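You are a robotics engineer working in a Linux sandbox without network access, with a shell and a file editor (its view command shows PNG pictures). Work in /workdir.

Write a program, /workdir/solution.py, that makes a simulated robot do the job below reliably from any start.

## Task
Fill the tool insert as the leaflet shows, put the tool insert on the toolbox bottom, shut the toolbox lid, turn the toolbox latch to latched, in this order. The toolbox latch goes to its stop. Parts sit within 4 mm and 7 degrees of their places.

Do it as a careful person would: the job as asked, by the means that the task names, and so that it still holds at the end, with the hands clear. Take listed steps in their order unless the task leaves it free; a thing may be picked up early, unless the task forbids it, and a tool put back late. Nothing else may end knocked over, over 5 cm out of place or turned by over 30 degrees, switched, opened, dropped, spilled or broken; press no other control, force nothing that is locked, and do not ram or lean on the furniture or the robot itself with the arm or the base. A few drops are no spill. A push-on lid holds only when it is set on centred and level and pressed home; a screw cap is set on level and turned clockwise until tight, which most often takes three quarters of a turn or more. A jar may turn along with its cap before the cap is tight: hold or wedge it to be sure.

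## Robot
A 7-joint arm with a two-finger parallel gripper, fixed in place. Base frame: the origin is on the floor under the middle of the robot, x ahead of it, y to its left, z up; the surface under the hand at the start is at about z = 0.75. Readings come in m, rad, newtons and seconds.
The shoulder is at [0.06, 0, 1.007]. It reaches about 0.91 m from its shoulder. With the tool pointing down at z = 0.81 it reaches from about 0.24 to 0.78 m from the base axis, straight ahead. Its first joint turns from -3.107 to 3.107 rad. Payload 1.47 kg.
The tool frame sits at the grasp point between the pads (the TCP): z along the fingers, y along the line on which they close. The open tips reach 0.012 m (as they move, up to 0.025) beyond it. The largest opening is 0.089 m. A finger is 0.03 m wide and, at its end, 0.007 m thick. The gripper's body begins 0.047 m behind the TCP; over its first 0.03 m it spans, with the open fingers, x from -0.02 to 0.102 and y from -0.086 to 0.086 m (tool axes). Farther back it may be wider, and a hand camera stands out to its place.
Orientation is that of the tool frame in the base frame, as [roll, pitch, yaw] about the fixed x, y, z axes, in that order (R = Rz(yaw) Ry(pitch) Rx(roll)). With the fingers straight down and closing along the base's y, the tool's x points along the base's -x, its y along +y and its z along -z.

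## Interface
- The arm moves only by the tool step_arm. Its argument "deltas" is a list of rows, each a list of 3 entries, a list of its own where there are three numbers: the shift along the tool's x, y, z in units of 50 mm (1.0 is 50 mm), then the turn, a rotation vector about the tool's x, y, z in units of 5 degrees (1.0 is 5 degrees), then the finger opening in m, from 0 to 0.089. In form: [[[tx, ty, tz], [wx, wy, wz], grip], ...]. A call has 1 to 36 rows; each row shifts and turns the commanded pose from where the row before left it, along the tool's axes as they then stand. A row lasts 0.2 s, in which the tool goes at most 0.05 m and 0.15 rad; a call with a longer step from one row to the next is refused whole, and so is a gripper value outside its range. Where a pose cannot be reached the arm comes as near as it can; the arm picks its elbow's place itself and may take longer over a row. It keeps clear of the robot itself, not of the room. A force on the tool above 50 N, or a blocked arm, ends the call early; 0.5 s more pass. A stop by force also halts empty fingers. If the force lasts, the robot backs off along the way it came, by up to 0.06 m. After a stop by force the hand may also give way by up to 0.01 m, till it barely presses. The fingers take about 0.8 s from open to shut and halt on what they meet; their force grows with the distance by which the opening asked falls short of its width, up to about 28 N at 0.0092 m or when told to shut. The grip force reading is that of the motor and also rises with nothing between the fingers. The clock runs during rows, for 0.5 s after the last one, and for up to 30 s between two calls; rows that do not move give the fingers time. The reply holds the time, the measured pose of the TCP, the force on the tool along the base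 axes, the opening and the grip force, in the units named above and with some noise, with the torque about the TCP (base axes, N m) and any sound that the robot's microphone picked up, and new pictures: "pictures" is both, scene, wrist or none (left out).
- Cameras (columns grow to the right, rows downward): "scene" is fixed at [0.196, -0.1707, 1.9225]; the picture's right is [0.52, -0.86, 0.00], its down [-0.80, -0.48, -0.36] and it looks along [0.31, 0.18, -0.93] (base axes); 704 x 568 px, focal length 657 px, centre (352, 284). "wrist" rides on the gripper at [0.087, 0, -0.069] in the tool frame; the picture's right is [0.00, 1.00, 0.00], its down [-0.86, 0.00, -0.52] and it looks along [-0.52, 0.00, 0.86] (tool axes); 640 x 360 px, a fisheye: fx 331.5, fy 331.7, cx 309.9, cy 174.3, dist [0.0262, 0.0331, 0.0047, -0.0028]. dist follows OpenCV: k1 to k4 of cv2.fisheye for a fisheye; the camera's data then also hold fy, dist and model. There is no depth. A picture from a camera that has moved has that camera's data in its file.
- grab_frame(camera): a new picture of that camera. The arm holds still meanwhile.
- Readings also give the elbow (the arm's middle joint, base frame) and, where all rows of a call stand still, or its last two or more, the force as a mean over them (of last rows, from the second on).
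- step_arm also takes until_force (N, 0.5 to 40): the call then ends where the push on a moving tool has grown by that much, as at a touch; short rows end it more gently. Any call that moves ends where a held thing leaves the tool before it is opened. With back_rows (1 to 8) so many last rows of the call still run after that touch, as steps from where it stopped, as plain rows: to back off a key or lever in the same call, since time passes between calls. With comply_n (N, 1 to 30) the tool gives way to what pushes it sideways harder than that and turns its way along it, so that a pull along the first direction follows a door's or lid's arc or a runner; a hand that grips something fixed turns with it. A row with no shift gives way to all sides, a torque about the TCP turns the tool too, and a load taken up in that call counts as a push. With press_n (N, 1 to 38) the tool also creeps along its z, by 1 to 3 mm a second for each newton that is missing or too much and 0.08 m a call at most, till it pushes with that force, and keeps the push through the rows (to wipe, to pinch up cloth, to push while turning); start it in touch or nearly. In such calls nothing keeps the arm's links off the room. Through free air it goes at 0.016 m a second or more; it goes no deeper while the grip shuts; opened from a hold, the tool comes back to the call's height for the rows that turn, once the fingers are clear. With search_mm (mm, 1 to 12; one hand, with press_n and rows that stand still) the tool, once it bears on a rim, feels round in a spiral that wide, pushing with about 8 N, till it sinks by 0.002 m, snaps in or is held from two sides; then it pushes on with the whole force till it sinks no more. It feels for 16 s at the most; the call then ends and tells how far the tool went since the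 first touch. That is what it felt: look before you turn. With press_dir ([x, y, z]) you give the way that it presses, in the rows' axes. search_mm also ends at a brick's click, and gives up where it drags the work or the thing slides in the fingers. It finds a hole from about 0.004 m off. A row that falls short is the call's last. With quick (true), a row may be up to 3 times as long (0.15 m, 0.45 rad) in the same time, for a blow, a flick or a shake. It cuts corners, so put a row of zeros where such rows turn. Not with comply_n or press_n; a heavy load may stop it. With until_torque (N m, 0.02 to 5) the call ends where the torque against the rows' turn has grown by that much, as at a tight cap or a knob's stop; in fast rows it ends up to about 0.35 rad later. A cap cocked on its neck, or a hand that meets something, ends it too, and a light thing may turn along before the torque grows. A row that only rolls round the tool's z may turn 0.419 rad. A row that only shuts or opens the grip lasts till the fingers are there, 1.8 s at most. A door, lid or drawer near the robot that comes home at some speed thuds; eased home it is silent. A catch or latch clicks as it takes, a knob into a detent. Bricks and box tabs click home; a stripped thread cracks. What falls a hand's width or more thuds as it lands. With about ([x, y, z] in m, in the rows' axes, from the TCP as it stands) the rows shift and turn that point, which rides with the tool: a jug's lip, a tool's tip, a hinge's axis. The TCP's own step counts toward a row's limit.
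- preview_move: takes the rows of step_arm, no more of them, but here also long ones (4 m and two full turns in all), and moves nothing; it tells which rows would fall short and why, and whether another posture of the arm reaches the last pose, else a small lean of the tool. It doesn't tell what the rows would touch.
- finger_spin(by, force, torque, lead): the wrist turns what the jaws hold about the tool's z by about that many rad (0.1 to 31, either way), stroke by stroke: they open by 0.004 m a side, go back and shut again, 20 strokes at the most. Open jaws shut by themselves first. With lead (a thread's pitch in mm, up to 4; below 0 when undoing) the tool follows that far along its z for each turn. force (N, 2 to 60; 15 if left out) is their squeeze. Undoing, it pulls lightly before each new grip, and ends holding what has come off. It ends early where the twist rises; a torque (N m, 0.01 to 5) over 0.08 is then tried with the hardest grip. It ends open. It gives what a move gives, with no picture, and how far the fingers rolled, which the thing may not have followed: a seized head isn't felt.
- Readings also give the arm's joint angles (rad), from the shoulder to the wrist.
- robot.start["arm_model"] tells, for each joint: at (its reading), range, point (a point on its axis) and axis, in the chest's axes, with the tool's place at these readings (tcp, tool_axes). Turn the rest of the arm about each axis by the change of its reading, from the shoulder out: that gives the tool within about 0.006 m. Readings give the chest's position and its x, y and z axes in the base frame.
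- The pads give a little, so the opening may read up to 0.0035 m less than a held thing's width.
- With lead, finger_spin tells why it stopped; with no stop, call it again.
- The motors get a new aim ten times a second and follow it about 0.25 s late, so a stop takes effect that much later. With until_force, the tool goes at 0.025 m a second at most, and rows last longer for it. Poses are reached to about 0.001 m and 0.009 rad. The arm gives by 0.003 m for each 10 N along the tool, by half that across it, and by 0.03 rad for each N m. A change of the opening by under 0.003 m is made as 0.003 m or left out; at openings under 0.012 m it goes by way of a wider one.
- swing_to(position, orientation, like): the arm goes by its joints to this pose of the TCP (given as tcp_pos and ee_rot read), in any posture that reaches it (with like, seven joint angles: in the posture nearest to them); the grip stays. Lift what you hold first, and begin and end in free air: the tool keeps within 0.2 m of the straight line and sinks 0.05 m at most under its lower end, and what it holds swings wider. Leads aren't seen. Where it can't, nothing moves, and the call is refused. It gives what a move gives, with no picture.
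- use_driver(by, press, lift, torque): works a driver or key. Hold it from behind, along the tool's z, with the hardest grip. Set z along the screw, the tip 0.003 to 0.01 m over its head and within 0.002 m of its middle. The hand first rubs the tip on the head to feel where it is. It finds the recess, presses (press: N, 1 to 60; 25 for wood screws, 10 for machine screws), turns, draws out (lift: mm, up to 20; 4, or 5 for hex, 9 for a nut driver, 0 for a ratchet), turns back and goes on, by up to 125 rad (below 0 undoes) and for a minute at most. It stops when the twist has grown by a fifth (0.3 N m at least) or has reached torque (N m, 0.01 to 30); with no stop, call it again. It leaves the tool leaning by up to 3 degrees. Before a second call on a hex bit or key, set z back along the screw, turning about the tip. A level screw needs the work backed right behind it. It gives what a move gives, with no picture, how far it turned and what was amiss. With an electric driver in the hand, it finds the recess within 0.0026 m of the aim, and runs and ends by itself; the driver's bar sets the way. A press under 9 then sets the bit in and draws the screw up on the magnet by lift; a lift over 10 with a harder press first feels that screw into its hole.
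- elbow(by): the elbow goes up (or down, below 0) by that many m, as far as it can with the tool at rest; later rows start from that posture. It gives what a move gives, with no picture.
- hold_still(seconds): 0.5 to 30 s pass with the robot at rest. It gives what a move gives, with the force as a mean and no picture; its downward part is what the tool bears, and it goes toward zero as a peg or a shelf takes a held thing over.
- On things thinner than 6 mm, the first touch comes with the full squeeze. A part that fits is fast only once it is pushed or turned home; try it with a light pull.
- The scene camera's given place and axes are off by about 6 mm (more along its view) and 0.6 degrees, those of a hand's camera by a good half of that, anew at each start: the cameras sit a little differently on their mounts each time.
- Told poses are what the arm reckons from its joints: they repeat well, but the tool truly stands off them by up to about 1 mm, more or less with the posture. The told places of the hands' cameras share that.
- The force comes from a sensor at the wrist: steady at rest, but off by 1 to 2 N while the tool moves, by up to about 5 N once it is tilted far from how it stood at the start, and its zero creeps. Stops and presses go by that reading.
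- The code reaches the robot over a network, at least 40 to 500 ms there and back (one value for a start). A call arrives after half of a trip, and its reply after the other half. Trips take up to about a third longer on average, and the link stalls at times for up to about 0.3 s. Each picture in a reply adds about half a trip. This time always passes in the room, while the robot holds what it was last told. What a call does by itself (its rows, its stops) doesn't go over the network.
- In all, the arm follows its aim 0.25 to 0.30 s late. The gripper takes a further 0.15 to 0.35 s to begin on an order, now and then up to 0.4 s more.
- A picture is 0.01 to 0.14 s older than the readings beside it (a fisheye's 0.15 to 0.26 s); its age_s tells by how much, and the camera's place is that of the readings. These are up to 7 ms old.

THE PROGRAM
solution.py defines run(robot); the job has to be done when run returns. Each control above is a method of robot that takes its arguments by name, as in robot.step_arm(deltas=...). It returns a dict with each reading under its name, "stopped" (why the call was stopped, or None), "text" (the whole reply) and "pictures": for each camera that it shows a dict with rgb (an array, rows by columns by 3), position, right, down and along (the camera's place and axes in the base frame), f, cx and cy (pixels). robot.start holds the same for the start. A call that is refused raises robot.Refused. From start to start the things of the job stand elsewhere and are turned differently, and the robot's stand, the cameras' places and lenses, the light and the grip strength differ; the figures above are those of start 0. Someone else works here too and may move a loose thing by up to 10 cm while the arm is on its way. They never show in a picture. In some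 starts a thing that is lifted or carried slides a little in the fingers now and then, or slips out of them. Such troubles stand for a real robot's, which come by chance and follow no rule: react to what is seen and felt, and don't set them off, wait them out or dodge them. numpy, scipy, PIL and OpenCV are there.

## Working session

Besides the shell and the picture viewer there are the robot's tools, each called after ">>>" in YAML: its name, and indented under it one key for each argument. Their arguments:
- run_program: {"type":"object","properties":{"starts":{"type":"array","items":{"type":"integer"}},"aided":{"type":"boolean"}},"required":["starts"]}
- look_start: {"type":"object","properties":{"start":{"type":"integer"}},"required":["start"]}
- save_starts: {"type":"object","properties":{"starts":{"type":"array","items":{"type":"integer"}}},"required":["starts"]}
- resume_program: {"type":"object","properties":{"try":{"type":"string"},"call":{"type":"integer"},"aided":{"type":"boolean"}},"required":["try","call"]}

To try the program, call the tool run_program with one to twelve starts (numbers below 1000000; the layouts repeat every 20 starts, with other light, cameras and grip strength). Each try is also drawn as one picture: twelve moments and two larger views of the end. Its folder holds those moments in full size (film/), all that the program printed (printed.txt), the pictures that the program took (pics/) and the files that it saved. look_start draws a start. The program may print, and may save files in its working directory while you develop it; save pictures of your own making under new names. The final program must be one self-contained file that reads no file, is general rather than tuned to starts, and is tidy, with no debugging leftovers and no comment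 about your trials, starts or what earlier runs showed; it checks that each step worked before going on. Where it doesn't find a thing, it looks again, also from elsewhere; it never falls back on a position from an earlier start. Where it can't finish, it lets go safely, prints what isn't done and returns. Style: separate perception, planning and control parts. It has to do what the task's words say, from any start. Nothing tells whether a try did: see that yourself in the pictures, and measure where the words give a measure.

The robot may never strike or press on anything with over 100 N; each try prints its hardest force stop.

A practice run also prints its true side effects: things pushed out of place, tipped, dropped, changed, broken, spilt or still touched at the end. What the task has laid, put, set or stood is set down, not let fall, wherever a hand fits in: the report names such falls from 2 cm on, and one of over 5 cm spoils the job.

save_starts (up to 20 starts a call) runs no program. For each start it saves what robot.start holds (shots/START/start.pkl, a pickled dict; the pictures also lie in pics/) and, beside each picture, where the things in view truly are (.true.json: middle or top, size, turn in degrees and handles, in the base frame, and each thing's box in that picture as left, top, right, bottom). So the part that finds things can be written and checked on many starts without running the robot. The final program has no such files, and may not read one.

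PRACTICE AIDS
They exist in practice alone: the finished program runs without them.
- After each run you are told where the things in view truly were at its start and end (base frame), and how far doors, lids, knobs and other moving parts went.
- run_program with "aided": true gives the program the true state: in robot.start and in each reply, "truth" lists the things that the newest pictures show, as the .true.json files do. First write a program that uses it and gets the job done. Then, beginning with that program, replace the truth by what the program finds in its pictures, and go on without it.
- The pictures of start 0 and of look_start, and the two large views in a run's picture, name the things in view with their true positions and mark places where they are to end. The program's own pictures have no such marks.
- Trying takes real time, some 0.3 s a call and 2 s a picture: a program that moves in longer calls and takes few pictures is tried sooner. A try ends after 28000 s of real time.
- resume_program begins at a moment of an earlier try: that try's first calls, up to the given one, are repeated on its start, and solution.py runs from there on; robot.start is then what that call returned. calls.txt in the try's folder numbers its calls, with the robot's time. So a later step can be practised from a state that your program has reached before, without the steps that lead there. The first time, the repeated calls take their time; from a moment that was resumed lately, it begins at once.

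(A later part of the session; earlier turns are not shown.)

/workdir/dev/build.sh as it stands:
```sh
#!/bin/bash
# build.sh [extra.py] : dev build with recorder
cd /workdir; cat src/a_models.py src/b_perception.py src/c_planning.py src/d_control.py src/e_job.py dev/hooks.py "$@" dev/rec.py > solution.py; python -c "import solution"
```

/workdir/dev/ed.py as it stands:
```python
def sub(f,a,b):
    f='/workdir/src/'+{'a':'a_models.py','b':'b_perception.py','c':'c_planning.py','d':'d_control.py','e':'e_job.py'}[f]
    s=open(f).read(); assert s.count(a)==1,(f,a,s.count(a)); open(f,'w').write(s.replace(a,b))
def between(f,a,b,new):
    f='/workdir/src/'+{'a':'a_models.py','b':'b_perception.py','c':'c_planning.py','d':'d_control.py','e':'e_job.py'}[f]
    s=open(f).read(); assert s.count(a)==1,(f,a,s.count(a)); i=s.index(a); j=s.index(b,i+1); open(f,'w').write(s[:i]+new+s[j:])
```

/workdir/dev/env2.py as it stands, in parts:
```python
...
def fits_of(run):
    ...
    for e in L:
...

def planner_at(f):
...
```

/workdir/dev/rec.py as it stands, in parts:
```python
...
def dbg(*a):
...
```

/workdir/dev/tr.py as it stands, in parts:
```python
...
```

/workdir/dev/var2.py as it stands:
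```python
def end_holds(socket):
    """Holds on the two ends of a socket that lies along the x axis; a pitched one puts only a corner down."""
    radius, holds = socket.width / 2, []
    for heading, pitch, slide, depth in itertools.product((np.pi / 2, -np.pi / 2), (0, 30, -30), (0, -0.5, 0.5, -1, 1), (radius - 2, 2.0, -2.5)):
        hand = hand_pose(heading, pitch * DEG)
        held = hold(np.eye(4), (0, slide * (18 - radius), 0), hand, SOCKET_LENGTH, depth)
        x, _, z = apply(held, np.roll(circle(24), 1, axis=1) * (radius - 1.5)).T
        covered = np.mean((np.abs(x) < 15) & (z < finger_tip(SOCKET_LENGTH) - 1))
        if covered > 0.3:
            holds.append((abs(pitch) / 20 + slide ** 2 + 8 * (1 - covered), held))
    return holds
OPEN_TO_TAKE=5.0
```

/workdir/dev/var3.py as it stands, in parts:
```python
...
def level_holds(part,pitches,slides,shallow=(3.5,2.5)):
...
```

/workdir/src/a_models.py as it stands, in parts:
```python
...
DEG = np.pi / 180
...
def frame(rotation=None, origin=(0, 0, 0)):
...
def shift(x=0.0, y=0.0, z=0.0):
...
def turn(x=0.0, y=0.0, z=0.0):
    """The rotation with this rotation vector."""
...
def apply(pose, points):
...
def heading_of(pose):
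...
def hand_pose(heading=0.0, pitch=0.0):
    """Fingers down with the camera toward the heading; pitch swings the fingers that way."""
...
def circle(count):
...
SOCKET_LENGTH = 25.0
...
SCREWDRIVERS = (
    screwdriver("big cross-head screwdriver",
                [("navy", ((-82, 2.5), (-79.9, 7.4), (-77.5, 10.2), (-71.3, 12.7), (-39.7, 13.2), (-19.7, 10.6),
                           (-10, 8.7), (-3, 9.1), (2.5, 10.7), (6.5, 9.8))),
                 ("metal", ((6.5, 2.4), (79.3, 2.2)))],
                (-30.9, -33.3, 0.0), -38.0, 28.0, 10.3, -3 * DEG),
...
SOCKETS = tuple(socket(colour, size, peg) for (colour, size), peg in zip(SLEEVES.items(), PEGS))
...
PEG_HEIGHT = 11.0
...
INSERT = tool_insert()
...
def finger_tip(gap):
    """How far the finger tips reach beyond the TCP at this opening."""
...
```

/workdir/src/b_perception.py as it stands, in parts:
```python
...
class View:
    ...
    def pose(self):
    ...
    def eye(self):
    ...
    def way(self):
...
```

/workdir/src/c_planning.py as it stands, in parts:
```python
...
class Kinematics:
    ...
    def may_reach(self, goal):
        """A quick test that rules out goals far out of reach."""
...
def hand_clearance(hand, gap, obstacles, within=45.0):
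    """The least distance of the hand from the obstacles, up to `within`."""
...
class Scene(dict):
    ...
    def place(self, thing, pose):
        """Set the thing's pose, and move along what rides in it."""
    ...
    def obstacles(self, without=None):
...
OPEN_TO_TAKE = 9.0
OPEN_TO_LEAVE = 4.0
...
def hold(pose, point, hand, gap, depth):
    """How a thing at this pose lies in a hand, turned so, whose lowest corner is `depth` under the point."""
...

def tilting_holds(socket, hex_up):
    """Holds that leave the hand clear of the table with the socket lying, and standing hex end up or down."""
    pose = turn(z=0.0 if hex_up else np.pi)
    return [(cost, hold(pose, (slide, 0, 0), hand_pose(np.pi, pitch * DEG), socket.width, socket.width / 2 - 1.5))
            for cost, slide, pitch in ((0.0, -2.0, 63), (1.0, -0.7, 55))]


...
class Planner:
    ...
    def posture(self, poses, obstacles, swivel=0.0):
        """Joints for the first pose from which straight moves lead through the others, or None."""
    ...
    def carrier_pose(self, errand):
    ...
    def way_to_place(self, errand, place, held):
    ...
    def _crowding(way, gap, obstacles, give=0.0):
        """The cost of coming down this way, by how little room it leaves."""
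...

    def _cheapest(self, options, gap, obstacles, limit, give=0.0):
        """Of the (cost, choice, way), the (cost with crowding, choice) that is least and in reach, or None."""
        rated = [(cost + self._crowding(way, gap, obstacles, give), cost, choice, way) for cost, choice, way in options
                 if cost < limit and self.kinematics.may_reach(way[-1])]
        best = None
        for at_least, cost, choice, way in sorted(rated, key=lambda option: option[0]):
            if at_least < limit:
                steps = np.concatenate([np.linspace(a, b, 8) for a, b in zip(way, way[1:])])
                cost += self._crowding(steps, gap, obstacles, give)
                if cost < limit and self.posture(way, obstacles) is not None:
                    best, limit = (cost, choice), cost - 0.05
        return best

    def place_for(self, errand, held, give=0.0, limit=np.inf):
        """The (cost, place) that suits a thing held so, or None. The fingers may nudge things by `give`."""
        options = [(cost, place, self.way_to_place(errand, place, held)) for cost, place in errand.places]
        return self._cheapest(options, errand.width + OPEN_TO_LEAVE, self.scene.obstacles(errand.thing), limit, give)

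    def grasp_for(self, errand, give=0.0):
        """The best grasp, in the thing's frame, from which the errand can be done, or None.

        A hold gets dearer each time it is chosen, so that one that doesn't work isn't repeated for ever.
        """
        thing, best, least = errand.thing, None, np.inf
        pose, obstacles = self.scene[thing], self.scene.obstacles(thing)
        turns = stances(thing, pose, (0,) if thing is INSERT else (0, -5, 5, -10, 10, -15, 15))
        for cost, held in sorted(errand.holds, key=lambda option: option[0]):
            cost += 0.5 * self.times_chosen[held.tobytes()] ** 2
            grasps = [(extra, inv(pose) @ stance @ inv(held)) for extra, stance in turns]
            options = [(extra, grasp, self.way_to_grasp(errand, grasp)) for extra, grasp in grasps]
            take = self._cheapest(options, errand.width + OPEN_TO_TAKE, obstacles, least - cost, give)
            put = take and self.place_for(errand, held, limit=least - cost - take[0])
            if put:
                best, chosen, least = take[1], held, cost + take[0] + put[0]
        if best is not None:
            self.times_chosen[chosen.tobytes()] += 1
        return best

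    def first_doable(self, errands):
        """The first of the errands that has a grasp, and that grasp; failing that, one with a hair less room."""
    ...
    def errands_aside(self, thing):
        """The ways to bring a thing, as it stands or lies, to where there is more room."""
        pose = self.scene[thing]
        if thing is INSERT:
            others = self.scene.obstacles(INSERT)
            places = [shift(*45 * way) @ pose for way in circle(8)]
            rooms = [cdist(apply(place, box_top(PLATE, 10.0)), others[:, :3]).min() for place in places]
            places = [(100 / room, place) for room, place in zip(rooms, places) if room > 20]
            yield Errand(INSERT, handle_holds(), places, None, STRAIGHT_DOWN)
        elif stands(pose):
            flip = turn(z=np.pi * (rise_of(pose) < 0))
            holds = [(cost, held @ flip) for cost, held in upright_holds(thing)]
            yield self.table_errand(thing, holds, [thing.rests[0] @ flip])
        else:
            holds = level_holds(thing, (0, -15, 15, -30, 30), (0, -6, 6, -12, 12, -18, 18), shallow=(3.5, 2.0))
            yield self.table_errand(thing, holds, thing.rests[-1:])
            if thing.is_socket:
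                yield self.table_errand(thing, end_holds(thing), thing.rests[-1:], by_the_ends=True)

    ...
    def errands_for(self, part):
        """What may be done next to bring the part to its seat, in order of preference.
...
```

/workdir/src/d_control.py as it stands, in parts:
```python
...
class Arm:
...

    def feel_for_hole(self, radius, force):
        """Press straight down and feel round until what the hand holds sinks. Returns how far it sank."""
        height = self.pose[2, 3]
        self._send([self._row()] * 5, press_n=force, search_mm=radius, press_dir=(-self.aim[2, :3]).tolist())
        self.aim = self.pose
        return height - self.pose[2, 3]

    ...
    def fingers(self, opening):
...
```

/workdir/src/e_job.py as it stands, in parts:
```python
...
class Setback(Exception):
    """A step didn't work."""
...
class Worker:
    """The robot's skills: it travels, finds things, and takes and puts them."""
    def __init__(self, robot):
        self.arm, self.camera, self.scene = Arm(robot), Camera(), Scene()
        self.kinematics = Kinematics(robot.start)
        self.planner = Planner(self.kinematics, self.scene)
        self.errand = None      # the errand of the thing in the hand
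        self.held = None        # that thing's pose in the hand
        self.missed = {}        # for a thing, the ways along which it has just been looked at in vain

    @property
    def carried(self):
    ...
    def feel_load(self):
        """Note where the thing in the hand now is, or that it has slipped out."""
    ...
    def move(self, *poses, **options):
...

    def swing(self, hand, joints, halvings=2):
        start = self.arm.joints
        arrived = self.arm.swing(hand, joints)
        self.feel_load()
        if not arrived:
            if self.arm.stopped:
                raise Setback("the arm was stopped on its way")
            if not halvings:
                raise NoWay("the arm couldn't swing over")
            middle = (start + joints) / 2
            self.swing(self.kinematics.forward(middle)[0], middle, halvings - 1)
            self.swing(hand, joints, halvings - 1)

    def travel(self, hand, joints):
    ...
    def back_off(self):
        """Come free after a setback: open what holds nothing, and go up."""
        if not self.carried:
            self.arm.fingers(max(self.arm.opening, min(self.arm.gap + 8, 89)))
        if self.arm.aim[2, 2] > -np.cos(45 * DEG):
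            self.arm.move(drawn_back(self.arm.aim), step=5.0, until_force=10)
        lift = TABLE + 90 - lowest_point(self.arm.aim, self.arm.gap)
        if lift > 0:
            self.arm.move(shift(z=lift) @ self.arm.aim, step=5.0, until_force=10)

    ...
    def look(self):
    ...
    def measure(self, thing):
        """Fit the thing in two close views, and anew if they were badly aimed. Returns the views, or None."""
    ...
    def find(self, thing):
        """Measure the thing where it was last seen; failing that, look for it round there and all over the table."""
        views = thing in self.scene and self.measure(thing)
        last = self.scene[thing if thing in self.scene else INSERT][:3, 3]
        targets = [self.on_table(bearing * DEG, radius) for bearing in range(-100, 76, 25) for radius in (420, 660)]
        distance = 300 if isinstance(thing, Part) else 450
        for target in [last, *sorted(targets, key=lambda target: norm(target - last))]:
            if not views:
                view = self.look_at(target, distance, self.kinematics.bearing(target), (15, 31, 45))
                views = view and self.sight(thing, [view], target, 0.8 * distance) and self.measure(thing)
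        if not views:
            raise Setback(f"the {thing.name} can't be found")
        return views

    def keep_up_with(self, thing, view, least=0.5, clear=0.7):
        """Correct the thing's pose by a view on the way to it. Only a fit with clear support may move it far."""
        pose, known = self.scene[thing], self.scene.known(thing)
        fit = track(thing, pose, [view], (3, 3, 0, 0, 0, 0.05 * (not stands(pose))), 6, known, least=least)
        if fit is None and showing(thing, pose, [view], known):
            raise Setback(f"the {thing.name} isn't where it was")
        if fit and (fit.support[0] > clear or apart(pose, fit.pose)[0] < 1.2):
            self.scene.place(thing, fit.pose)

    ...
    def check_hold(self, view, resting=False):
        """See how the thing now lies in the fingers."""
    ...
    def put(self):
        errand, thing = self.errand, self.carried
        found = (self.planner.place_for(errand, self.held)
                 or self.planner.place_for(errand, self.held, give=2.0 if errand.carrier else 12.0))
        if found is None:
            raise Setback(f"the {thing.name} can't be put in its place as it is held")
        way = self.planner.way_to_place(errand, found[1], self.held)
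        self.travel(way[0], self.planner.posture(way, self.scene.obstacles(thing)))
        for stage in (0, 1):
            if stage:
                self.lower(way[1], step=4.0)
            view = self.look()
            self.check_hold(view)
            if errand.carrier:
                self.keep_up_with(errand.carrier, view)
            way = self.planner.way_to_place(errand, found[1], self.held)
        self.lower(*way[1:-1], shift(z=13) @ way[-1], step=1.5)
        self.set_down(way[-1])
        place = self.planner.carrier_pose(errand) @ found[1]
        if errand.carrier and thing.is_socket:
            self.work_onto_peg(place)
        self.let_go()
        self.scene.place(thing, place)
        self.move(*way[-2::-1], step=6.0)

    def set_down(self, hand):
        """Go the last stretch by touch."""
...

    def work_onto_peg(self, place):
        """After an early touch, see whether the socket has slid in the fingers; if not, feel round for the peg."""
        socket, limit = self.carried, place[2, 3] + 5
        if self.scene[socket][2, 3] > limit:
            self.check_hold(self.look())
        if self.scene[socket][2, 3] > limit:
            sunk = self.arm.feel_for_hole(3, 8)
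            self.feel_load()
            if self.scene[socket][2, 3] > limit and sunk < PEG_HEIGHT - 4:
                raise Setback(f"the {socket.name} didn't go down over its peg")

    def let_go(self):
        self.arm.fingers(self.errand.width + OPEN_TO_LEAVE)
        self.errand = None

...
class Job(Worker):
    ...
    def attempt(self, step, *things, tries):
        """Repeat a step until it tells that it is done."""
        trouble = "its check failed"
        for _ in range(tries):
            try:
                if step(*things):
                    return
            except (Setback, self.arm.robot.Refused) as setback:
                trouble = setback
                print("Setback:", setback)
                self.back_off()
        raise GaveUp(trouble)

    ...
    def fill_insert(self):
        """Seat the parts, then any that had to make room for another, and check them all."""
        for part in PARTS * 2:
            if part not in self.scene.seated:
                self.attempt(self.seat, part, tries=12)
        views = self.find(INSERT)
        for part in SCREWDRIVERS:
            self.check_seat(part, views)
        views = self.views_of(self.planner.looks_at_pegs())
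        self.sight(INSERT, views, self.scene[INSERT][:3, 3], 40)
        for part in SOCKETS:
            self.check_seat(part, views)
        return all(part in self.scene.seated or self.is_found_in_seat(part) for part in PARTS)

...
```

```bash
cd /workdir; python - <<'E' 2>&1 | cut -c1-200 | head
exec(open('/workdir/dev/ed.py').read())
between('c','def end_holds(socket):','def tilting_holds(','''def end_holds(socket):
    """Holds on the two ends of a socket that lies along the x axis; pitched, the pads put only a corner down."""
    radius, holds = socket.width / 2, []
    rim = np.roll(circle(24), 1, axis=1) * (radius - 1.5)
    for heading, pitch, slide, depth in itertools.product((np.pi / 2, -np.pi / 2), (0, 30, -30), (0, -0.5, 0.5, -1, 1),
                                                          (radius - 2, 2.0, -2.5)):
        held = hold(np.eye(4), (0, slide * (18 - radius), 0), hand_pose(heading, pitch * DEG), SOCKET_LENGTH, depth)
        x, _, z = apply(held, rim).T
        covered = np.mean((np.abs(x) < 15) & (z < finger_tip(SOCKET_LENGTH) - 1))
        if covered > 0.3:
            holds.append((abs(pitch) / 20 + slide ** 2 + 8 * (1 - covered), held))
    return holds


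''')
sub('c',"""level_holds(thing, (0, -15, 15, -30, 30), (0, -6, 6, -12, 12, -18, 18), shallow=(3.5, 2.0))""","""level_holds(thing, range(-45, 46, 15), range(-18, 19, 6), shallow=(3.5, 2.0))""")
between('d','    def feel_for_hole(','    def swing(','')
between('e','''        place = self.planner.carrier_pose(errand) @ found[1]
''','''        self.let_go()''','''        place = self.planner.carrier_pose(errand) @ found[1]
        if errand.carrier and thing.is_socket:
            self.work_onto_peg(place, way[-1])
''')
between('e','    def work_onto_peg(','    def let_go(','''    def work_onto_peg(self, place, hand):
        """After an early touch, see whether the socket has slid in the fingers; if not, dab round for the peg."""
        socket, limit, first_touch = self.carried, place[2, 3] + 5, self.arm.pose[2, 3]
        if self.scene[socket][2, 3] > limit:
            self.check_hold(self.look())
        if self.scene[socket][2, 3] <= limit:
            return
        for offset in apply(turn(z=heading_of(hand)), np.vstack([1.8 * circle(6), 3.3 * circle(8)])):
            self.set_down(shift(*offset) @ hand)
            if self.arm.pose[2, 3] < first_touch - PEG_HEIGHT / 2:
                return
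        raise Setback(f"the {socket.name} didn't go down over its peg")

''')
sub('e','''        self.missed = {}        # for a thing, the ways along which it has just been looked at in vain
''','''        self.missed = {}        # for a thing, the ways along which it has just been looked at in vain
        self.astray = set()     # the things that turned out not to be where they were last seen
''')
sub('e','''        if not self.carried:
            self.arm.fingers(max(self.arm.opening, min(self.arm.gap + 8, 89)))
''','''        if not self.carried and self.arm.opening == 0:
            self.arm.fingers(min(self.arm.gap + 8, 89))
''')
sub('e','''        views = thing in self.scene and self.measure(thing)
''','''        self.astray.discard(thing)
        views = thing in self.scene and self.measure(thing)
''')
sub('e','''            raise Setback(f"the {thing.name} isn't where it was")
        if fit and''','''            self.astray.add(thing)
            raise Setback(f"the {thing.name} isn't where it was")
        if fit and''')
sub('e','''        """Repeat a step until it tells that it is done."""
        trouble = "its check failed"
        for _ in range(tries):
            try:
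''','''        """Repeat a step until it tells that it is done. What has gone astray is found first."""
        trouble = "its check failed"
        for _ in range(tries):
            try:
                for thing in self.astray.intersection(self.scene):
                    self.find(thing)
''')
sub('e','tries=12','tries=18')
E
grep -v '^   #' runs/028_start179/p.txt | sed -n '/seat slim cross/,/seat mains/p' | cut -c1-110 | head -70
```

```text
== seat slim cross-head screwdriver @70 
== find slim cross-head screwdriver @70 
  fit locate slim cross ok [66 89] c0.75 s0.0 [-1.1  1.1  0.2  0.  -0.3  1.6]
== take slim cross-head screwdriver  @74 
  fit keep_up slim cross ok [90] c0.77 s0.0 [-0.2 -0.3  0.   0.   0.  -0.7]
  fit keep_up slim cross ok [90] c0.84 s0.0 [0.1 0.5 0.  0.  0.  0.4]
  fit track_i slim cross ok [82] c0.56 s0.0 [-0.3  0.7 -0.2 -0.  -0.1 -1.2]
  fit fit_amo slim cross ok [84] c0.56 s0.0 [-0.3 -0.2 -0.2  0.  -0.1  0.3]
== put  @83 slim cross-head screwdriver
  fit track_i slim cross ok [95] c0.34 s0.0 [-0.   0.8 -0.1 -0.2 -0.   0.1]
  fit fit_amo slim cross ok [92] c0.34 s0.0 [-0.   1.1 -0.1 -0.2 -0.  -0.3]
  fit keep_up tool inser ok [90] c0.93 s0.0 [-1.2  0.  -0.   0.  -0.   0.2]
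!! SETBACK the slim cross-head screwdriver slipped out of the fingers @86
== back_off  @86 
== seat slim cross-head screwdriver @88 
== find slim cross-head screwdriver @88 
  fit locate slim cross ok [94 93] c0.92 s0.3 [ 4.3 -4.5  6.7 -0.   3.1 -4.3]
  fit locate yellow soc ok [67] c0.08 s0.0 [-0.1  0.7 -0.   0.   0.   0. ]
  detect yellow soc NONE 6.1s
  fit locate red socket ok [89 94] c0.43 s0.4 [-0.4  0.4 -0.3  0.   0.   0. ]
  fit locate pink socke ok [77 84] c0.87 s0.6 [ 0.1 -0.5 -0.4 -0.  -0.1 -1.1]
  fit locate purple soc ok [74] c0.00 s0.0 [0.2 0.3 0.  0.  0.  0. ]
  detect purple soc NONE 6.5s
  fit locate white sock ok [100  59] c0.31 s0.7 [-0.5 -0.6 -1.5  0.   0.   0. ]
  fit keep_up tool inser ok [77] c0.56 s0.0 [ 0.7 -0.4 -0.  -0.   0.   0.1]
== take slim cross-head screwdriver  @92 
  fit keep_up slim cross ok [97] c0.82 s0.0 [-0.1  0.1  0.   0.  -0.   0. ]
  fit keep_up slim cross ok [96] c0.84 s0.0 [ 0.5  0.  -0.  -0.  -0.   0. ]
!! SETBACK the fingers didn't get hold of the slim cross-head screwdriver @101
== back_off  @101 
== seat slim cross-head screwdriver @103 
== find slim cross-head screwdriver @103 
  fit locate slim cross ok [93 89] c0.89 s0.1 [-0.1  0.5 -0.   0.   0.2 -0.3]
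  fit locate yellow soc ok [75 75] c0.56 s0.5 [-0.1 -0.4 -0.2  0.   0.   0. ]
  fit locate red socket ok [90 93] c0.49 s0.4 [-0.1 -0.1 -0.4  0.   0.   0. ]
  fit locate pink socke ok [80 81] c0.88 s0.8 [-0.  -0.1 -1.   0.  -0.  -0.1]
  fit locate white sock ok [97 78] c0.43 s0.3 [-0.3 -0.3 -0.6  0.   0.   0. ]
  fit keep_up tool inser ok [76] c0.57 s0.0 [-0.3 -0.8  0.  -0.   0.  -0.2]
== take slim cross-head screwdriver  @108 
  fit keep_up slim cross ok [88] c0.95 s0.0 [-0.1  0.1  0.   0.   0.  -0.2]
  fit keep_up slim cross ok [78] c0.96 s0.0 [-0.3  0.4  0.   0.   0.   0.4]
!! SETBACK the fingers didn't get hold of the slim cross-head screwdriver @115
== back_off  @115 
== seat slim cross-head screwdriver @117 
== find slim cross-head screwdriver @117 
  fit locate slim cross ok [92 91] c0.90 s0.2 [ 0.4  1.4  0.3 -0.  -0.1 -1.1]
  fit locate yellow soc ok [76 74] c0.54 s0.6 [ 0.2  0.1 -0.2  0.   0.   0. ]
  fit locate red socket ok [87 92] c0.41 s0.3 [ 0.2  0.  -0.1  0.   0.   0. ]
  fit locate pink socke ok [82 84] c0.87 s0.7 [ 0.1 -0.  -0.3 -0.   0.1  0.5]
  fit locate white sock ok [97 76] c0.43 s0.1 [-0.2  0.1 -0.1  0.   0.   0. ]
  fit keep_up tool inser ok [75] c0.56 s0.0 [-0.5 -2.7  0.   0.  -0.  -0.9]
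== take slim cross-head screwdriver  @122 
  fit keep_up slim cross ok [95] c0.83 s0.0 [-0.5 -0.1  0.   0.  -0.   0. ]
  fit keep_up slim cross ok [98] c0.92 s0.0 [ 0.4  0.  -0.   0.  -0.  -0.1]
!! SETBACK the fingers didn't get hold of the slim cross-head screwdriver @129
== back_off  @129 
== seat slim cross-head screwdriver @131 
== find slim cross-head screwdriver @131 
  fit locate slim cross ok [89 94] c0.90 s0.2 [-0.   3.  -0.3  0.   0.1 -1.2]
  fit locate yellow soc ok [76 73] c0.58 s0.4 [-0.1  0.   0.   0.   0.   0. ]
  fit locate red socket ok [89 93] c0.44 s0.2 [-0.1 -0.1 -0.2  0.   0.   0. ]
  fit locate pink socke ok [81 82] c0.84 s0.7 [-0.2  0.1 -0.9 -0.  -0.1  0.1]
  fit locate white sock ok [100  87] c0.46 s0.1 [ 0.1  0.1 -0.1  0.   0.   0. ]
  fit keep_up tool inser ok [75] c0.58 s0.0 [-0.8 -3.5  0.   0.  -0.  -1.4]
== take slim cross-head screwdriver  @135 
  fit keep_up slim cross ok [95] c0.63 s0.0 [-0.1  0.1  0.   0.   0.  -0.1]
  fit keep_up slim cross ok [94] c0.81 s0.0 [ 0.   0.1  0.   0.  -0.  -0. ]
  fit track_i slim cross ok [95] c0.36 s0.0 [-0.6  0.6 -0.3 -0.  -0.2  0.2]
  fit fit_amo slim cross ok [95] c0.36 s0.0 [-0.6  0.6 -0.3 -0.  -0.2  0.2]
== put  @144 slim cross-head screwdriver
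```

```bash
cd /workdir; grep -v '^   #' runs/028_start173/p.txt | sed -n '/seat slim cross/,/seat mains/p' | cut -c1-110 | head -30
```

```text
== seat slim cross-head screwdriver @74 
== find slim cross-head screwdriver @74 
  fit locate slim cross ok [100  84] c0.91 s1.5 [ 0.3  2.2 -0.   0.   0.  -0.8]
== take slim cross-head screwdriver  @78 
  fit keep_up slim cross ok [97] c0.95 s0.0 [-0. -1.  0. -0.  0. -0.]
  fit keep_up slim cross ok [93] c0.98 s0.0 [-0.2  0.4 -0.  -0.   0.   0.2]
!! SETBACK the fingers didn't get hold of the slim cross-head screwdriver @85
== back_off  @85 
== seat slim cross-head screwdriver @87 
== find slim cross-head screwdriver @87 
  fit locate slim cross FAIL [23 44] c0.49 s0.6 [-0.1 -5.4  0.  -0.  -0.   1.6]
  detect slim cross [100  79] c0.94 s1.5 [ 642.6 -464.   755.3] 75/-2 0.8s
== take slim cross-head screwdriver  @91 
  fit keep_up slim cross ok [98] c0.92 s0.0 [ 0.5 -0.7  0.  -0.   0.  -0. ]
  fit keep_up slim cross ok [97] c0.82 s0.0 [ 0.3  0.2 -0.   0.   0.  -0. ]
  fit track_i slim cross ok [84] c0.42 s0.0 [-0.1  0.4  0.1  0.2  0.1 -2. ]
  fit fit_amo slim cross ok [87] c0.41 s0.0 [-0.1  0.1  0.1  0.2  0.1 -1.5]
== put  @100 slim cross-head screwdriver
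!! SETBACK the slim cross-head screwdriver slipped out of the fingers @101
== back_off  @101 
== seat slim cross-head screwdriver @102 
== find slim cross-head screwdriver @102 
  fit locate slim cross FAIL [0 0] c0.00 s0.0 [0. 0. 0. 0. 0. 0.]
  detect slim cross [91 82] c0.87 s0.2 [636.6 -73.1 760.1] 58/3 2.2s
  fit locate slim cross ok [79 93] c0.74 s0.2 [-0.2 -0.4 -0.3 -0.  -1.  -0.3]
  fit locate green sock ok [81 82] c0.47 s0.5 [-0.6 -0.1 -0.7  0.   0.   0. ]
  fit locate red socket ok [87 87] c0.32 s0.3 [-0.3 -0.5 -0.5  0.   0.   0. ]
  fit locate pink socke ok [97 84] c0.23 s0.4 [0.  0.1 0.2 0.  0.  0. ]
== take slim cross-head screwdriver  @110 
  fit keep_up slim cross ok [91] c0.94 s0.0 [ 0.4 -0.2  0.  -0.   0.   0.1]
```

```bash
cd /workdir; python dev/tr.py 028_start173 81 87 "slim cross" | cut -c1-170; echo; python dev/tr.py 028_start179 85 86 "slim cross" | cut -c1-170; python dev/tr.py 028_start179 99 102 "slim cross"| cut -c1-170;  python dev/tr.py 028_start179 113 116 "slim cross"| cut -c1-170; python dev/tr.py 028_start179 141 143 "slim cross"| cut -c1-170; python dev/see.py 028_start179 99 143 keep_up "slim cross" | cut -c1-150; cp v/a.png v/b.png;  python dev/see.py 028_start173 80 98 keep_up "slim cross" | cut -c1-150; python -c "
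import cv2,numpy as np
a,b=cv2.imread('v/b.png'),cv2.imread('v/a.png'); w=max(a.shape[1],b.shape[1]); p=lambda x:np.pad(x,((0,0),(0,w-x.shape[1]),(0,0)))
im=np.vstack([p(a),p(b)]); cv2.imwrite('v/a.png',cv2.resize(im,None,fx=.6,fy=.6,interpolation=cv2.INTER_AREA))"
```

```text
81 step_ t249 [ 620.5 -490.   850.6] p10 F [0.0, 0.1, 0.0] g21.2 G 0.1   (array([ 634., -460.,  755.]), array([-48.8,   5.8,  88.3]), 3)
82 step_ t252 [ 621.1 -491.6  805.6] p10 F [0.1, 0.1, 0.4] g21.2 G 0.0   (array([ 634., -460.,  755.]), array([-42.3,   3.3,  43.8]), 3)
83 step_ t254 [ 621.1 -491.4  805.4] p10 F [0.0, 0.1, 0.2] g21.2 G 0.0   (array([ 634., -460.,  755.]), array([-42.1,   3.2,  43.7]), 3)
84 step_ t258 [ 621.6 -492.   781.3] p10 F [0.0, 0.3, 0.4] g21.2 G 0.0   (array([ 634., -460.,  755.]), array([-38.3,   1.9,  19.9]), 3)
85 step_ t260 [ 622.  -492.2  784.7] p10 F [0.1, -0.3, 1.0] g0.0 G 21.8 STOP  (array([ 639., -462.,  755.]), array([-38.9,  -2.5,  23.7]), 2)
86 step_ t262 [ 622.1 -492.2  785. ] p10 F [0.0, 0.4, 1.1] g8.1 G 0.1   (array([ 642., -463.,  755.]), array([-39.1,  -5.5,  24.2]), 0)
87 step_ t267 [ 621.8 -491.5  872.3] p10 F [-0.2, 0.3, 0.0] g8.1 G 0.0   (array([ 643., -463.,  755.]), array([-54. ,   0.9, 110. ]), 3)

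85 step_ t288 [623.8 -54.  864. ] p-13 F [0.2, 0.3, -0.1] g11.2 G 28.0   (array([624., -11., 838.]), array([-36.2,   1. ,  34.8]), 1)
86 step_ t290 [623.9 -54.2 863.8] p-13 F [0.1, 0.1, 0.1] g0.0 G 22.8 STOP  (array([629.,  -7., 762.]), array([-23.8,  -3.8, 109.7]), 6)
99 step_ t333 [627.5 -60.7 818.3] p-12 F [-0.3, 0.0, -0.2] g20.8 G 0.0   (array([629.,  -7., 762.]), array([-40.9,  -5.4,  66. ]), 6)
100 step_ t337 [628.3 -61.2 793.5] p-12 F [-0.3, 0.0, -0.3] g20.8 G 0.0   (array([629.,  -7., 762.]), array([-46.2,  -0.3,  42.3]), 6)
101 step_ t340 [628.3 -61.3 793.8] p-12 F [0.0, -0.2, 0.1] g19.2 G 27.8   (array([628.,  -6., 761.]), array([-46.9,   0.6,  44. ]), 6)
102 step_ t342 [628.3 -61.3 793.8] p-12 F [-0.2, 0.2, -0.2] g27.1 G 0.1   (array([628.,  -6., 761.]), array([-46.9,   0.6,  44. ]), 6)
113 step_ t376 [626.8 -61.2 818.6] p12 F [-0.3, -0.2, -0.2] g21.1 G 0.1   (array([628.,  -6., 761.]), array([42.3,  4.8, 67.5]), 6)
114 step_ t381 [625.1 -61.5 793.4] p12 F [-0.3, -0.1, 0.0] g21.1 G 0.0   (array([627.,  -6., 761.]), array([47.7,  1.6, 43.1]), 6)
115 step_ t383 [625.4 -61.4 794.3] p12 F [-0.3, -0.1, 0.1] g18.7 G 27.6   (array([627.,  -6., 761.]), array([47.4,  1.4, 44. ]), 6)
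116 step_ t386 [625.4 -61.4 794.3] p12 F [-0.4, 0.1, 0.0] g26.8 G 0.0   (array([627.,  -6., 761.]), array([47.4,  1.4, 44. ]), 6)
141 step_ t461 [619.3 -45.6 787.2] p-7 F [-0.3, -0.1, -0.1] g20.8 G 0.1   (array([623.,  -6., 761.]), array([-36.4,  -0.7,  30.7]), 6)
142 step_ t463 [619.3 -45.6 787.1] p-7 F [0.2, 0.1, -0.1] g12.0 G 27.8   (array([623.,  -6., 762.]), array([-36.6,  -0.4,  29.6]), 7)
143 step_ t465 [619.3 -45.6 787.1] p-7 F [0.1, 0.0, 0.0] g12.0 G 28.0   (array([623.,  -6., 762.]), array([-36.5,  -0.5,  29.6]), 7)
99 keep_up True est [-40.4  -4.5  66.1] rise -6 true [-40.9  -5.4  66. ] tilt 6 yaw 85.0 gap 20.8
111 keep_up True est [ 30.9  11.9 109.4] rise -6 true [ 32.3  12.4 110.6] tilt 6 yaw 85.0 gap 21.1
113 keep_up True est [40.6  3.9 66.3] rise -6 true [42.3  4.8 67.5] tilt 6 yaw 85.0 gap 21.1
125 keep_up True est [-30.6  -6.4 108.8] rise -6 true [-32.3  -7.5 110.4] tilt 6 yaw 84.0 gap 20.8
127 keep_up True est [-40.7  -2.3  65.1] rise -6 true [-42.   -3.4  66.6] tilt 6 yaw 84.0 gap 20.8
138 keep_up True est [-27.4  -5.9  98.8] rise -6 true [-28.5  -6.1  99.9] tilt 6 yaw 83.0 gap 20.8
140 keep_up True est [-32.5  -2.6  55.3] rise -6 true [-33.6  -2.9  56.4] tilt 6 yaw 83.0 gap 20.8
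81 keep_up True est [-47.5   4.9  88.3] rise -3 true [-48.8   5.8  88.3] tilt 3 yaw 69.0 gap 21.2
83 keep_up True est [-40.5   2.6  43.7] rise -3 true [-42.1   3.2  43.7] tilt 3 yaw 69.0 gap 21.2
94 keep_up True est [-75.3  -1.1  67.5] rise -3 true [-75.9  -0.5  67.5] tilt 3 yaw 75.0 gap 20.8
96 keep_up True est [-53.4   0.4  29.1] rise -3 true [-53.7   0.8  29.3] tilt 3 yaw 75.0 gap 20.8
```

View /workdir/v/a.png

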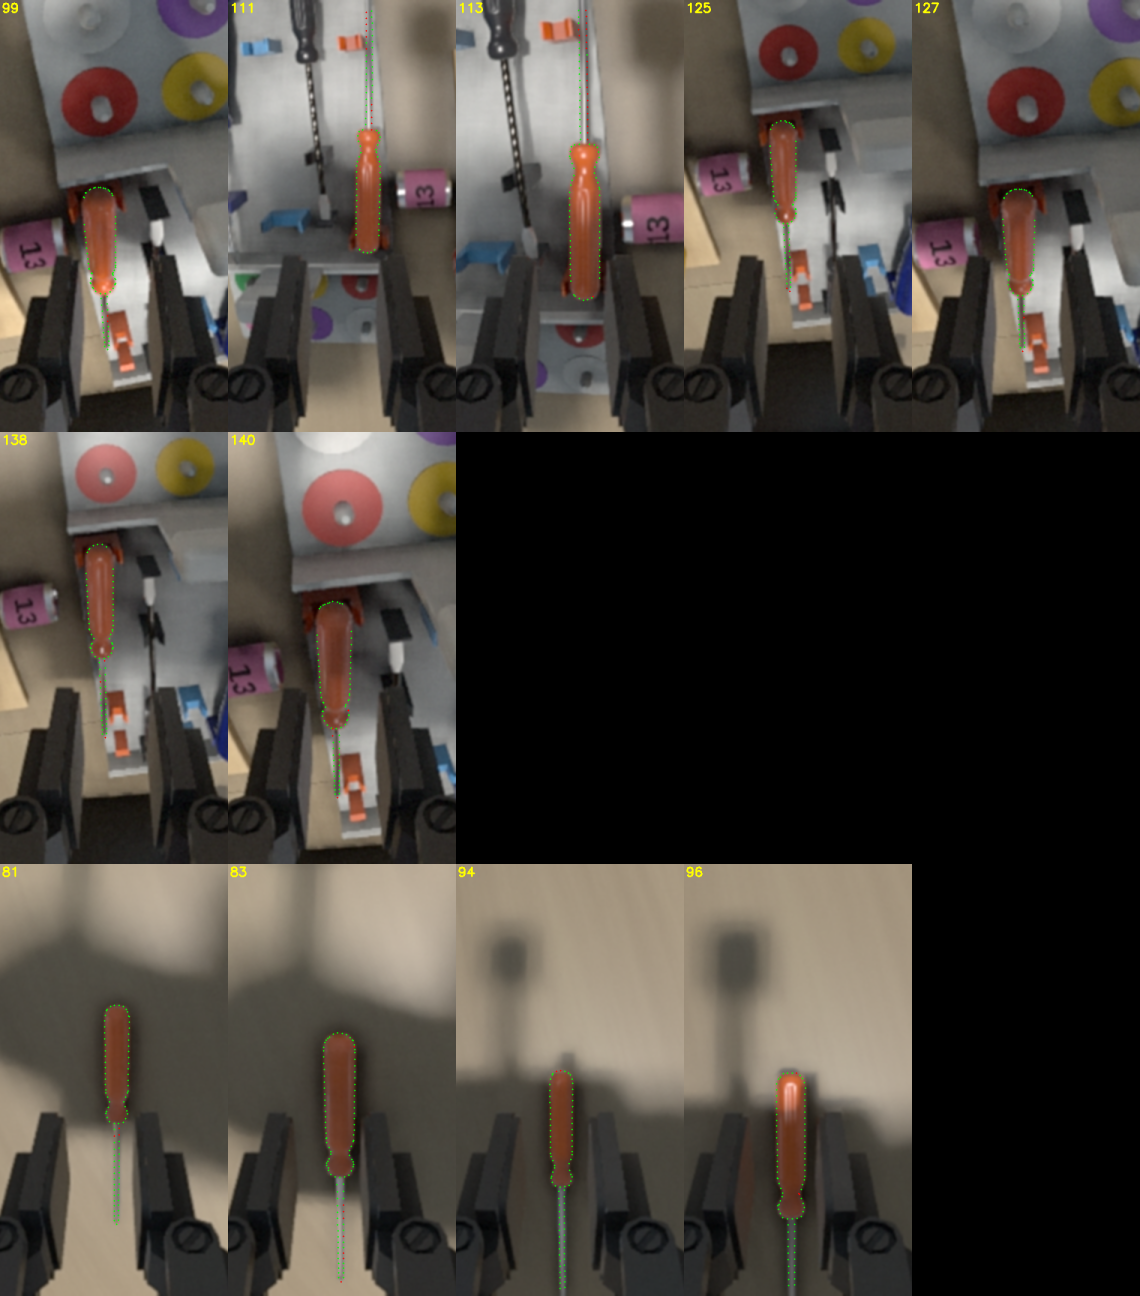

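```bash
cd /workdir; python - <<'E' 2>&1 | cut -c1-200 | head
exec(open('/workdir/dev/ed.py').read())
between('c','    def _cheapest(','    def place_for(','''    def _cheapest(self, options, width, slack, obstacles, limit, give):
        """Of the (cost, choice, way), the (cost with crowding, choice) that is least and in reach, or None.

        The fingers come down open by `slack` more than the width, and must be able to close to it.
        """
        rated = [(cost + self._crowding(way, width + slack, obstacles, give), cost, choice, way)
                 for cost, choice, way in options if cost < limit and self.kinematics.may_reach(way[-1])]
        best = None
        for at_least, cost, choice, way in sorted(rated, key=lambda option: option[0]):
            if at_least < limit and hand_clearance(way[-1], width, obstacles) + give > 0:
                steps = np.concatenate([np.linspace(a, b, 8) for a, b in zip(way, way[1:])])
                cost += self._crowding(steps, width + slack, obstacles, give)
                if cost < limit and self.posture(way, obstacles) is not None:
                    best, limit = (cost, choice), cost - 0.05
        return best

''')
sub('c',"self._cheapest(options, errand.width + OPEN_TO_LEAVE, self","self._cheapest(options, errand.width, OPEN_TO_LEAVE, self")
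sub('c',"self._cheapest(options, errand.width + OPEN_TO_TAKE, obstacles","self._cheapest(options, errand.width, OPEN_TO_TAKE, obstacles")
E
cat > dev/w16.py <<'E'
# the planner's choices at each 'take' of past runs: old source against new
exec(open('/workdir/dev/env2.py').read())
import glob,time
old={}; exec(''.join(open('/workdir/src_old10/'+f).read() for f in ('a_models.py','b_perception.py','c_planning.py')),old)
OT={t.name:t for t in (*old['PARTS'],old['INSERT'],old['BOARD'],old['LEAFLET'],old['OPEN_TOOLBOX'])}; OT['toolbox']=old['OPEN_TOOLBOX']
n=same=0
for r in sorted(glob.glob('/workdir/runs/028_*')):
    F=list(fits_of(r[14:])); last=None
    for f in F:
        if f['who']=='keep_up_with' and f['e']['tag'].startswith('take') and f['thing']!='tool insert' and f['ok'] and (last is None or f['e']['i']>last+3):
            last=f['e']['i']; pl,th=planner_at(f)
            sc=old['Scene']({OT[t.name]:p for t,p in pl.scene.items()}); sc.seated={OT[t.name] for t in pl.scene.seated}; sc.free_spots=pl.scene.free_spots
            po=old['Planner'](pl.kinematics,sc); t0=time.time()
            a=pl.first_doable(pl.errands_for(th)); dt=time.time()-t0; b=po.first_doable(po.errands_for(OT[th.name])); n+=1
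            if a[1] is None or b[1] is None or not np.allclose(a[1],b[1]): print(r[14:],last,th.name,a[0] and a[0].thing.name,b[0] and b[0].thing.name,a[1] is not None and a[1][:3,3].round(1),b[1] is not None and b[1][:3,3].round(1),'%.1fs'%dt)
            else: same+=1
print(n,same)
E
python dev/w16.py 2>&1 | cut -c1-200 | tail -30;  OMP_NUM_THREADS=1 OPENBLAS_NUM_THREADS=1 python dev/mc2.py 100 2>&1 | cut -c1-600 | tail -4; python dev/w15.py 2>&1 | cut -c1-130 | grep -v '^   '; cat dev/resume.py
```

```text
Traceback (most recent call last):
  File "/workdir/dev/w16.py", line 12, in <module>
    sc=old['Scene']({OT[t.name]:p for t,p in pl.scene.items()}); sc.seated={OT[t.name] for t in pl.scene.seated}; sc.free_spots=pl.scene.free_spots
TypeError: Scene.__init__() takes 1 positional argument but 2 were given
{'nb level': 3, 'level': 61, 'tilt': 12, 'nb ends': 6, 'nb nb level': 3, 'STUCK': 1, 'ends': 9, 'nb tilt': 2, 'nb nb ends': 1, 'nb nb nb nb level': 1, 'nb STUCK': 1}
rooms <0.3 6, <1 21, <2 64 time max 11 mean 1.5
purp [ 79. -12.] 50; yell [80. -4.] 66
216 [ 81.97 -17.09   9.  ] 105.71152753751775 ['yello', 'red s', 'green'] ['yellow socket', 'green socket']
yellow socket False 0.9337622724145902
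pink socket True 1.19001010999294
315 [ 81.84 -17.52   9.  ] 105.60274741063652 ['yello', 'red s'] ['yellow socket']
pink socket False 1.3074391728166823

# ---- dev resume
def run(robot):
    import glob, pickle
    s=robot.start; hit=None
    for f in sorted(glob.glob('/workdir/runs/0*/log.pkl'))[::-1]:
        L=pickle.load(open(f,'rb'))
        if L[0]['r']['t']>1: continue
        near=[e for e in L if 'state' in e and 't' in e['r'] and norm(np.array(e['r']['tcp_pos'])-s['tcp_pos'])<0.002 and norm(np.array(e['r']['joint angles'])-s['joint angles'])<0.03]
        if near: hit=min(near,key=lambda e:abs(e['r']['t']-s['t'])); break
    st=hit['state']; dbg('resume',f,st['step'],hit['r']['t'],s['t'])
    robot.start.update({k:L[0]['r'][k] for k in ('arm_model','chest axes','chest position')})
    job=Job(robot); T={t.name:t for t in (*PARTS,INSERT,BOARD,LEAFLET,OPEN_TOOLBOX)}; T['toolbox']=OPEN_TOOLBOX
    job.camera.mount,job.camera.gains=st['mount'],st['gains']
    for n,shut,p in st['known']: job.scene[SHUT_TOOLBOX if shut else T[n]]=p
    job.scene.seated={T[n] for n in st['seated']}; job.scene.free_spots=st['spots']; job.arm.opening=st['opening']
    order=['take_stock','fill_insert','stow_insert','shut_lid','turn_latch']
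    for n in order[:order.index(st['step'].replace('seat','fill_insert'))]: setattr(job,n,lambda:True)
    job.run()
```

```bash
cd /workdir; sed -i "s/sc=old\['Scene'\](\({[^}]*}\));/sc=old['Scene'](); sc.update(\1);/" dev/w16.py; python dev/w16.py 2>&1 | cut -c1-200 | tail -30; dev/build.sh dev/resume.py
```

```text
028_start147 257 red socket red socket red socket [-6. -0. 22.] [ 0.5 -0.  23.7] 0.3s
028_start178 219 green socket green socket green socket [34.3  1.3  0.7] [ 34.3 -12.6  -7.3] 5.4s
028_start178 248 green socket green socket green socket [32.8 -3.1  3.1] [ 34.3 -14.    3.8] 6.4s
028_start178 265 green socket green socket green socket [34.3  1.5 -0. ] [ 34.3 -14.5   0. ] 6.2s
028_start178 294 green socket green socket green socket [32.8 -3.8 -2.2] [ 32.8 -10.   -2.7] 0.7s
028_start178 328 pink socket pink socket pink socket [11.6  5.8 21.8] [ 6.5  4.3 24.2] 1.2s
028_start179 97 slim cross-head screwdriver pink socket slim cross-head screwdriver [ 0.   0.  17.4] [-55.8  -4.5  25.4] 3.0s
133 126
```

>>> resume_program:
  try: "runs/028_start178"
  call: 206
  aided: true

```text
start 178: the program ran to its end; ended at 1434 s after 345 calls; force stops 0; side effects: none; picture: runs/029_start178/film.png
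truly, at the start (base frame, m): tool insert middle [0.53, -0.063, 0.782], turned -37.0 degrees; big cross-head screwdriver middle [0.523, -0.28, 0.76], turned -84.0 degrees; mains tester screwdriver middle [0.679, -0.33, 0.756], turned -41.0 degrees; slim flat screwdriver middle [0.607, -0.465, 0.755], turned 32.0 degrees; slim cross-head screwdriver middle [0.589, -0.528, 0.755], turned 20.0 degrees; red wrench socket middle [0.737, -0.042, 0.771], turned 108.0 degrees; yellow wrench socket middle [0.674, 0.005, 0.771], turned -58.0 degrees; green wrench socket middle [0.745, -0.077, 0.771], turned -92.0 degrees; white wrench socket middle [0.689, -0.075, 0.771], turned -92.0 degrees; purple wrench socket middle [0.738, 0.001, 0.771], turned -144.0 degrees; pink wrench socket middle [0.691, -0.029, 0.771], turned -92.0 degrees; toolbox bottom top [0.603, 0.295, 0.754], turned -73.0 degrees; toolbox lid middle [0.743, 0.337, 0.897], turned to 120.0 degrees (shut 0.0, open 120.0); toolbox latch middle [0.54, 0.275, 0.81], turned to 160.0 degrees (shut 0.0, open 160.0); right tray link middle [0.692, 0.185, 0.851], turned to 120.0 degrees (shut 0.0, open 120.0)
truly, at the end (base frame, m): toolbox lid middle [0.614, 0.298, 0.871], turned to -0.0 degrees (shut 0.0, open 120.0); toolbox latch middle [0.536, 0.274, 0.846], turned to -0.0 degrees (shut 0.0, open 160.0); toolbox handle middle [0.642, 0.306, 0.88], turned to -0.0 degrees (shut 0.0, open 90.0); toolbox middle [0.611, 0.297, 0.797], turned -73.0 degrees; socket board middle [0.719, -0.03, 0.754], turned -92.0 degrees
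truly, parts that move: toolbox lid turns from 0 (shut) to 120 (open) degrees: 120 at the start, -0 to 120 on the way, -0 at the end; toolbox latch turns from 0 (shut) to 160 (open) degrees: 160 at the start, -0 to 160 on the way, -0 at the end; right tray link turns from 0 (shut) to 120 (open) degrees: 120 at the start, -0 to 120 on the way, -0 at the end; toolbox tray turns from 0 (shut) to 120 (open) degrees: 120 at the start, -0 to 120 on the way, -0 at the end; tester flag label turns from 0 (shut) to 170 (open) degrees: 4 at the start, -16.4 to 4.1 on the way, -16 at the end; left tray link turns from 0 (shut) to 120 (open) degrees: 120 at the start, -0 to 120 on the way, -0 at the end; toolbox handle turns from 0 (shut) to 90 (open) degrees: -0 at the start, -0 to -0 on the way, -0 at the end
Setback: the pink socket slipped out of the fingers
Setback: the hand was stopped on its way
Done.
```

```bash
cd /workdir; cat > dev/stress.py <<'E'

# ---- dev stress: let parts go near their seats, and bias the in-hand estimate of sockets
_S={}
def _plan(self):
    if not _S:
        rng=_S['rng']=np.random.default_rng(int(1e4*np.abs(self.arm.joints).sum()))
        order=list(rng.permutation(6))
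        _S['drop']={SOCKETS[order[0]],SOCKETS[order[1]],SCREWDRIVERS[rng.integers(4)]}
        _S['bias']={SOCKETS[k]:rng.uniform(1.5,3)*circle(12)[rng.integers(12)] for k in order[2:4]}
    return _S['rng']
_put=Worker.put
def put(self):
    rng=_plan(self); thing=self.carried
    if thing in _S['drop'] and self.errand.carrier is INSERT:
        _S['drop'].discard(thing)
        found=self.planner.place_for(self.errand,self.held,give=2.0)
        if found:
            hand=self.planner.way_to_place(self.errand,found[1],self.held)[0]
            hand=shift(*hand[:3,3])@shift(*rng.normal(0,14,2),8)@turn(z=rng.normal(0,0.2))@frame(hand[:3,:3])
            joints=self.planner.posture([hand],self.scene.obstacles(thing))
            if joints is not None:
                self.travel(hand,joints); dbg('DROP',thing.name)
                self.arm.opening=self.errand.width+6
                self.arm.move(shift(*rng.normal(0,8,2))@self.arm.aim,step=3.0); self.arm.fingers(self.errand.width+6); self.arm.fingers(0); self.feel_load()
    return _put(self)
Worker.put=put
_set_down=Worker.set_down
def set_down(self,hand):
    if self.errand.carrier is INSERT and self.carried in _S['bias']:
        dbg('  dab',self.carried.name,_S['bias'][self.carried]); hand=shift(*_S['bias'][self.carried])@hand
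    return _set_down(self,hand)
Worker.set_down=set_down
_let_go=Worker.let_go
def let_go(self):
    _S['bias'].pop(self.carried,None); return _let_go(self)
Worker.let_go=let_go
E
dev/build.sh dev/stress.py; grep -v '^   #' runs/029_start178/p.txt | grep '^==\|^!!' | cut -c1-80 | head -30 | tr '\n' ';'
```

```text
== fill_insert  @0 ;== seat pink socket @0 ;== find pink socket @0 ;== take yellow socket  @12 ;== put  @21 yellow socket;== seat pink socket @29 ;== find pink socket @29 ;== take pink socket  @35 ;== put  @46 pink socket;== seat pink socket @54 ;== find pink socket @54 ;== take pink socket  @58 ;== put  @69 pink socket;== seat pink socket @78 ;== find pink socket @78 ;== take pink socket  @82 ;== put  @91 pink socket;!! SETBACK the pink socket slipped out of the fingers @92;== back_off  @92 ;== seat pink socket @94 ;== find pink socket @94 ;== take pink socket  @102 ;== put  @111 pink socket;== seat pink socket @119 ;== find pink socket @119 ;== take pink socket  @123 ;== put  @134 pink socket;== seat pink socket @144 ;== find pink socket @144 ;== take pink socket  @148 ;
```

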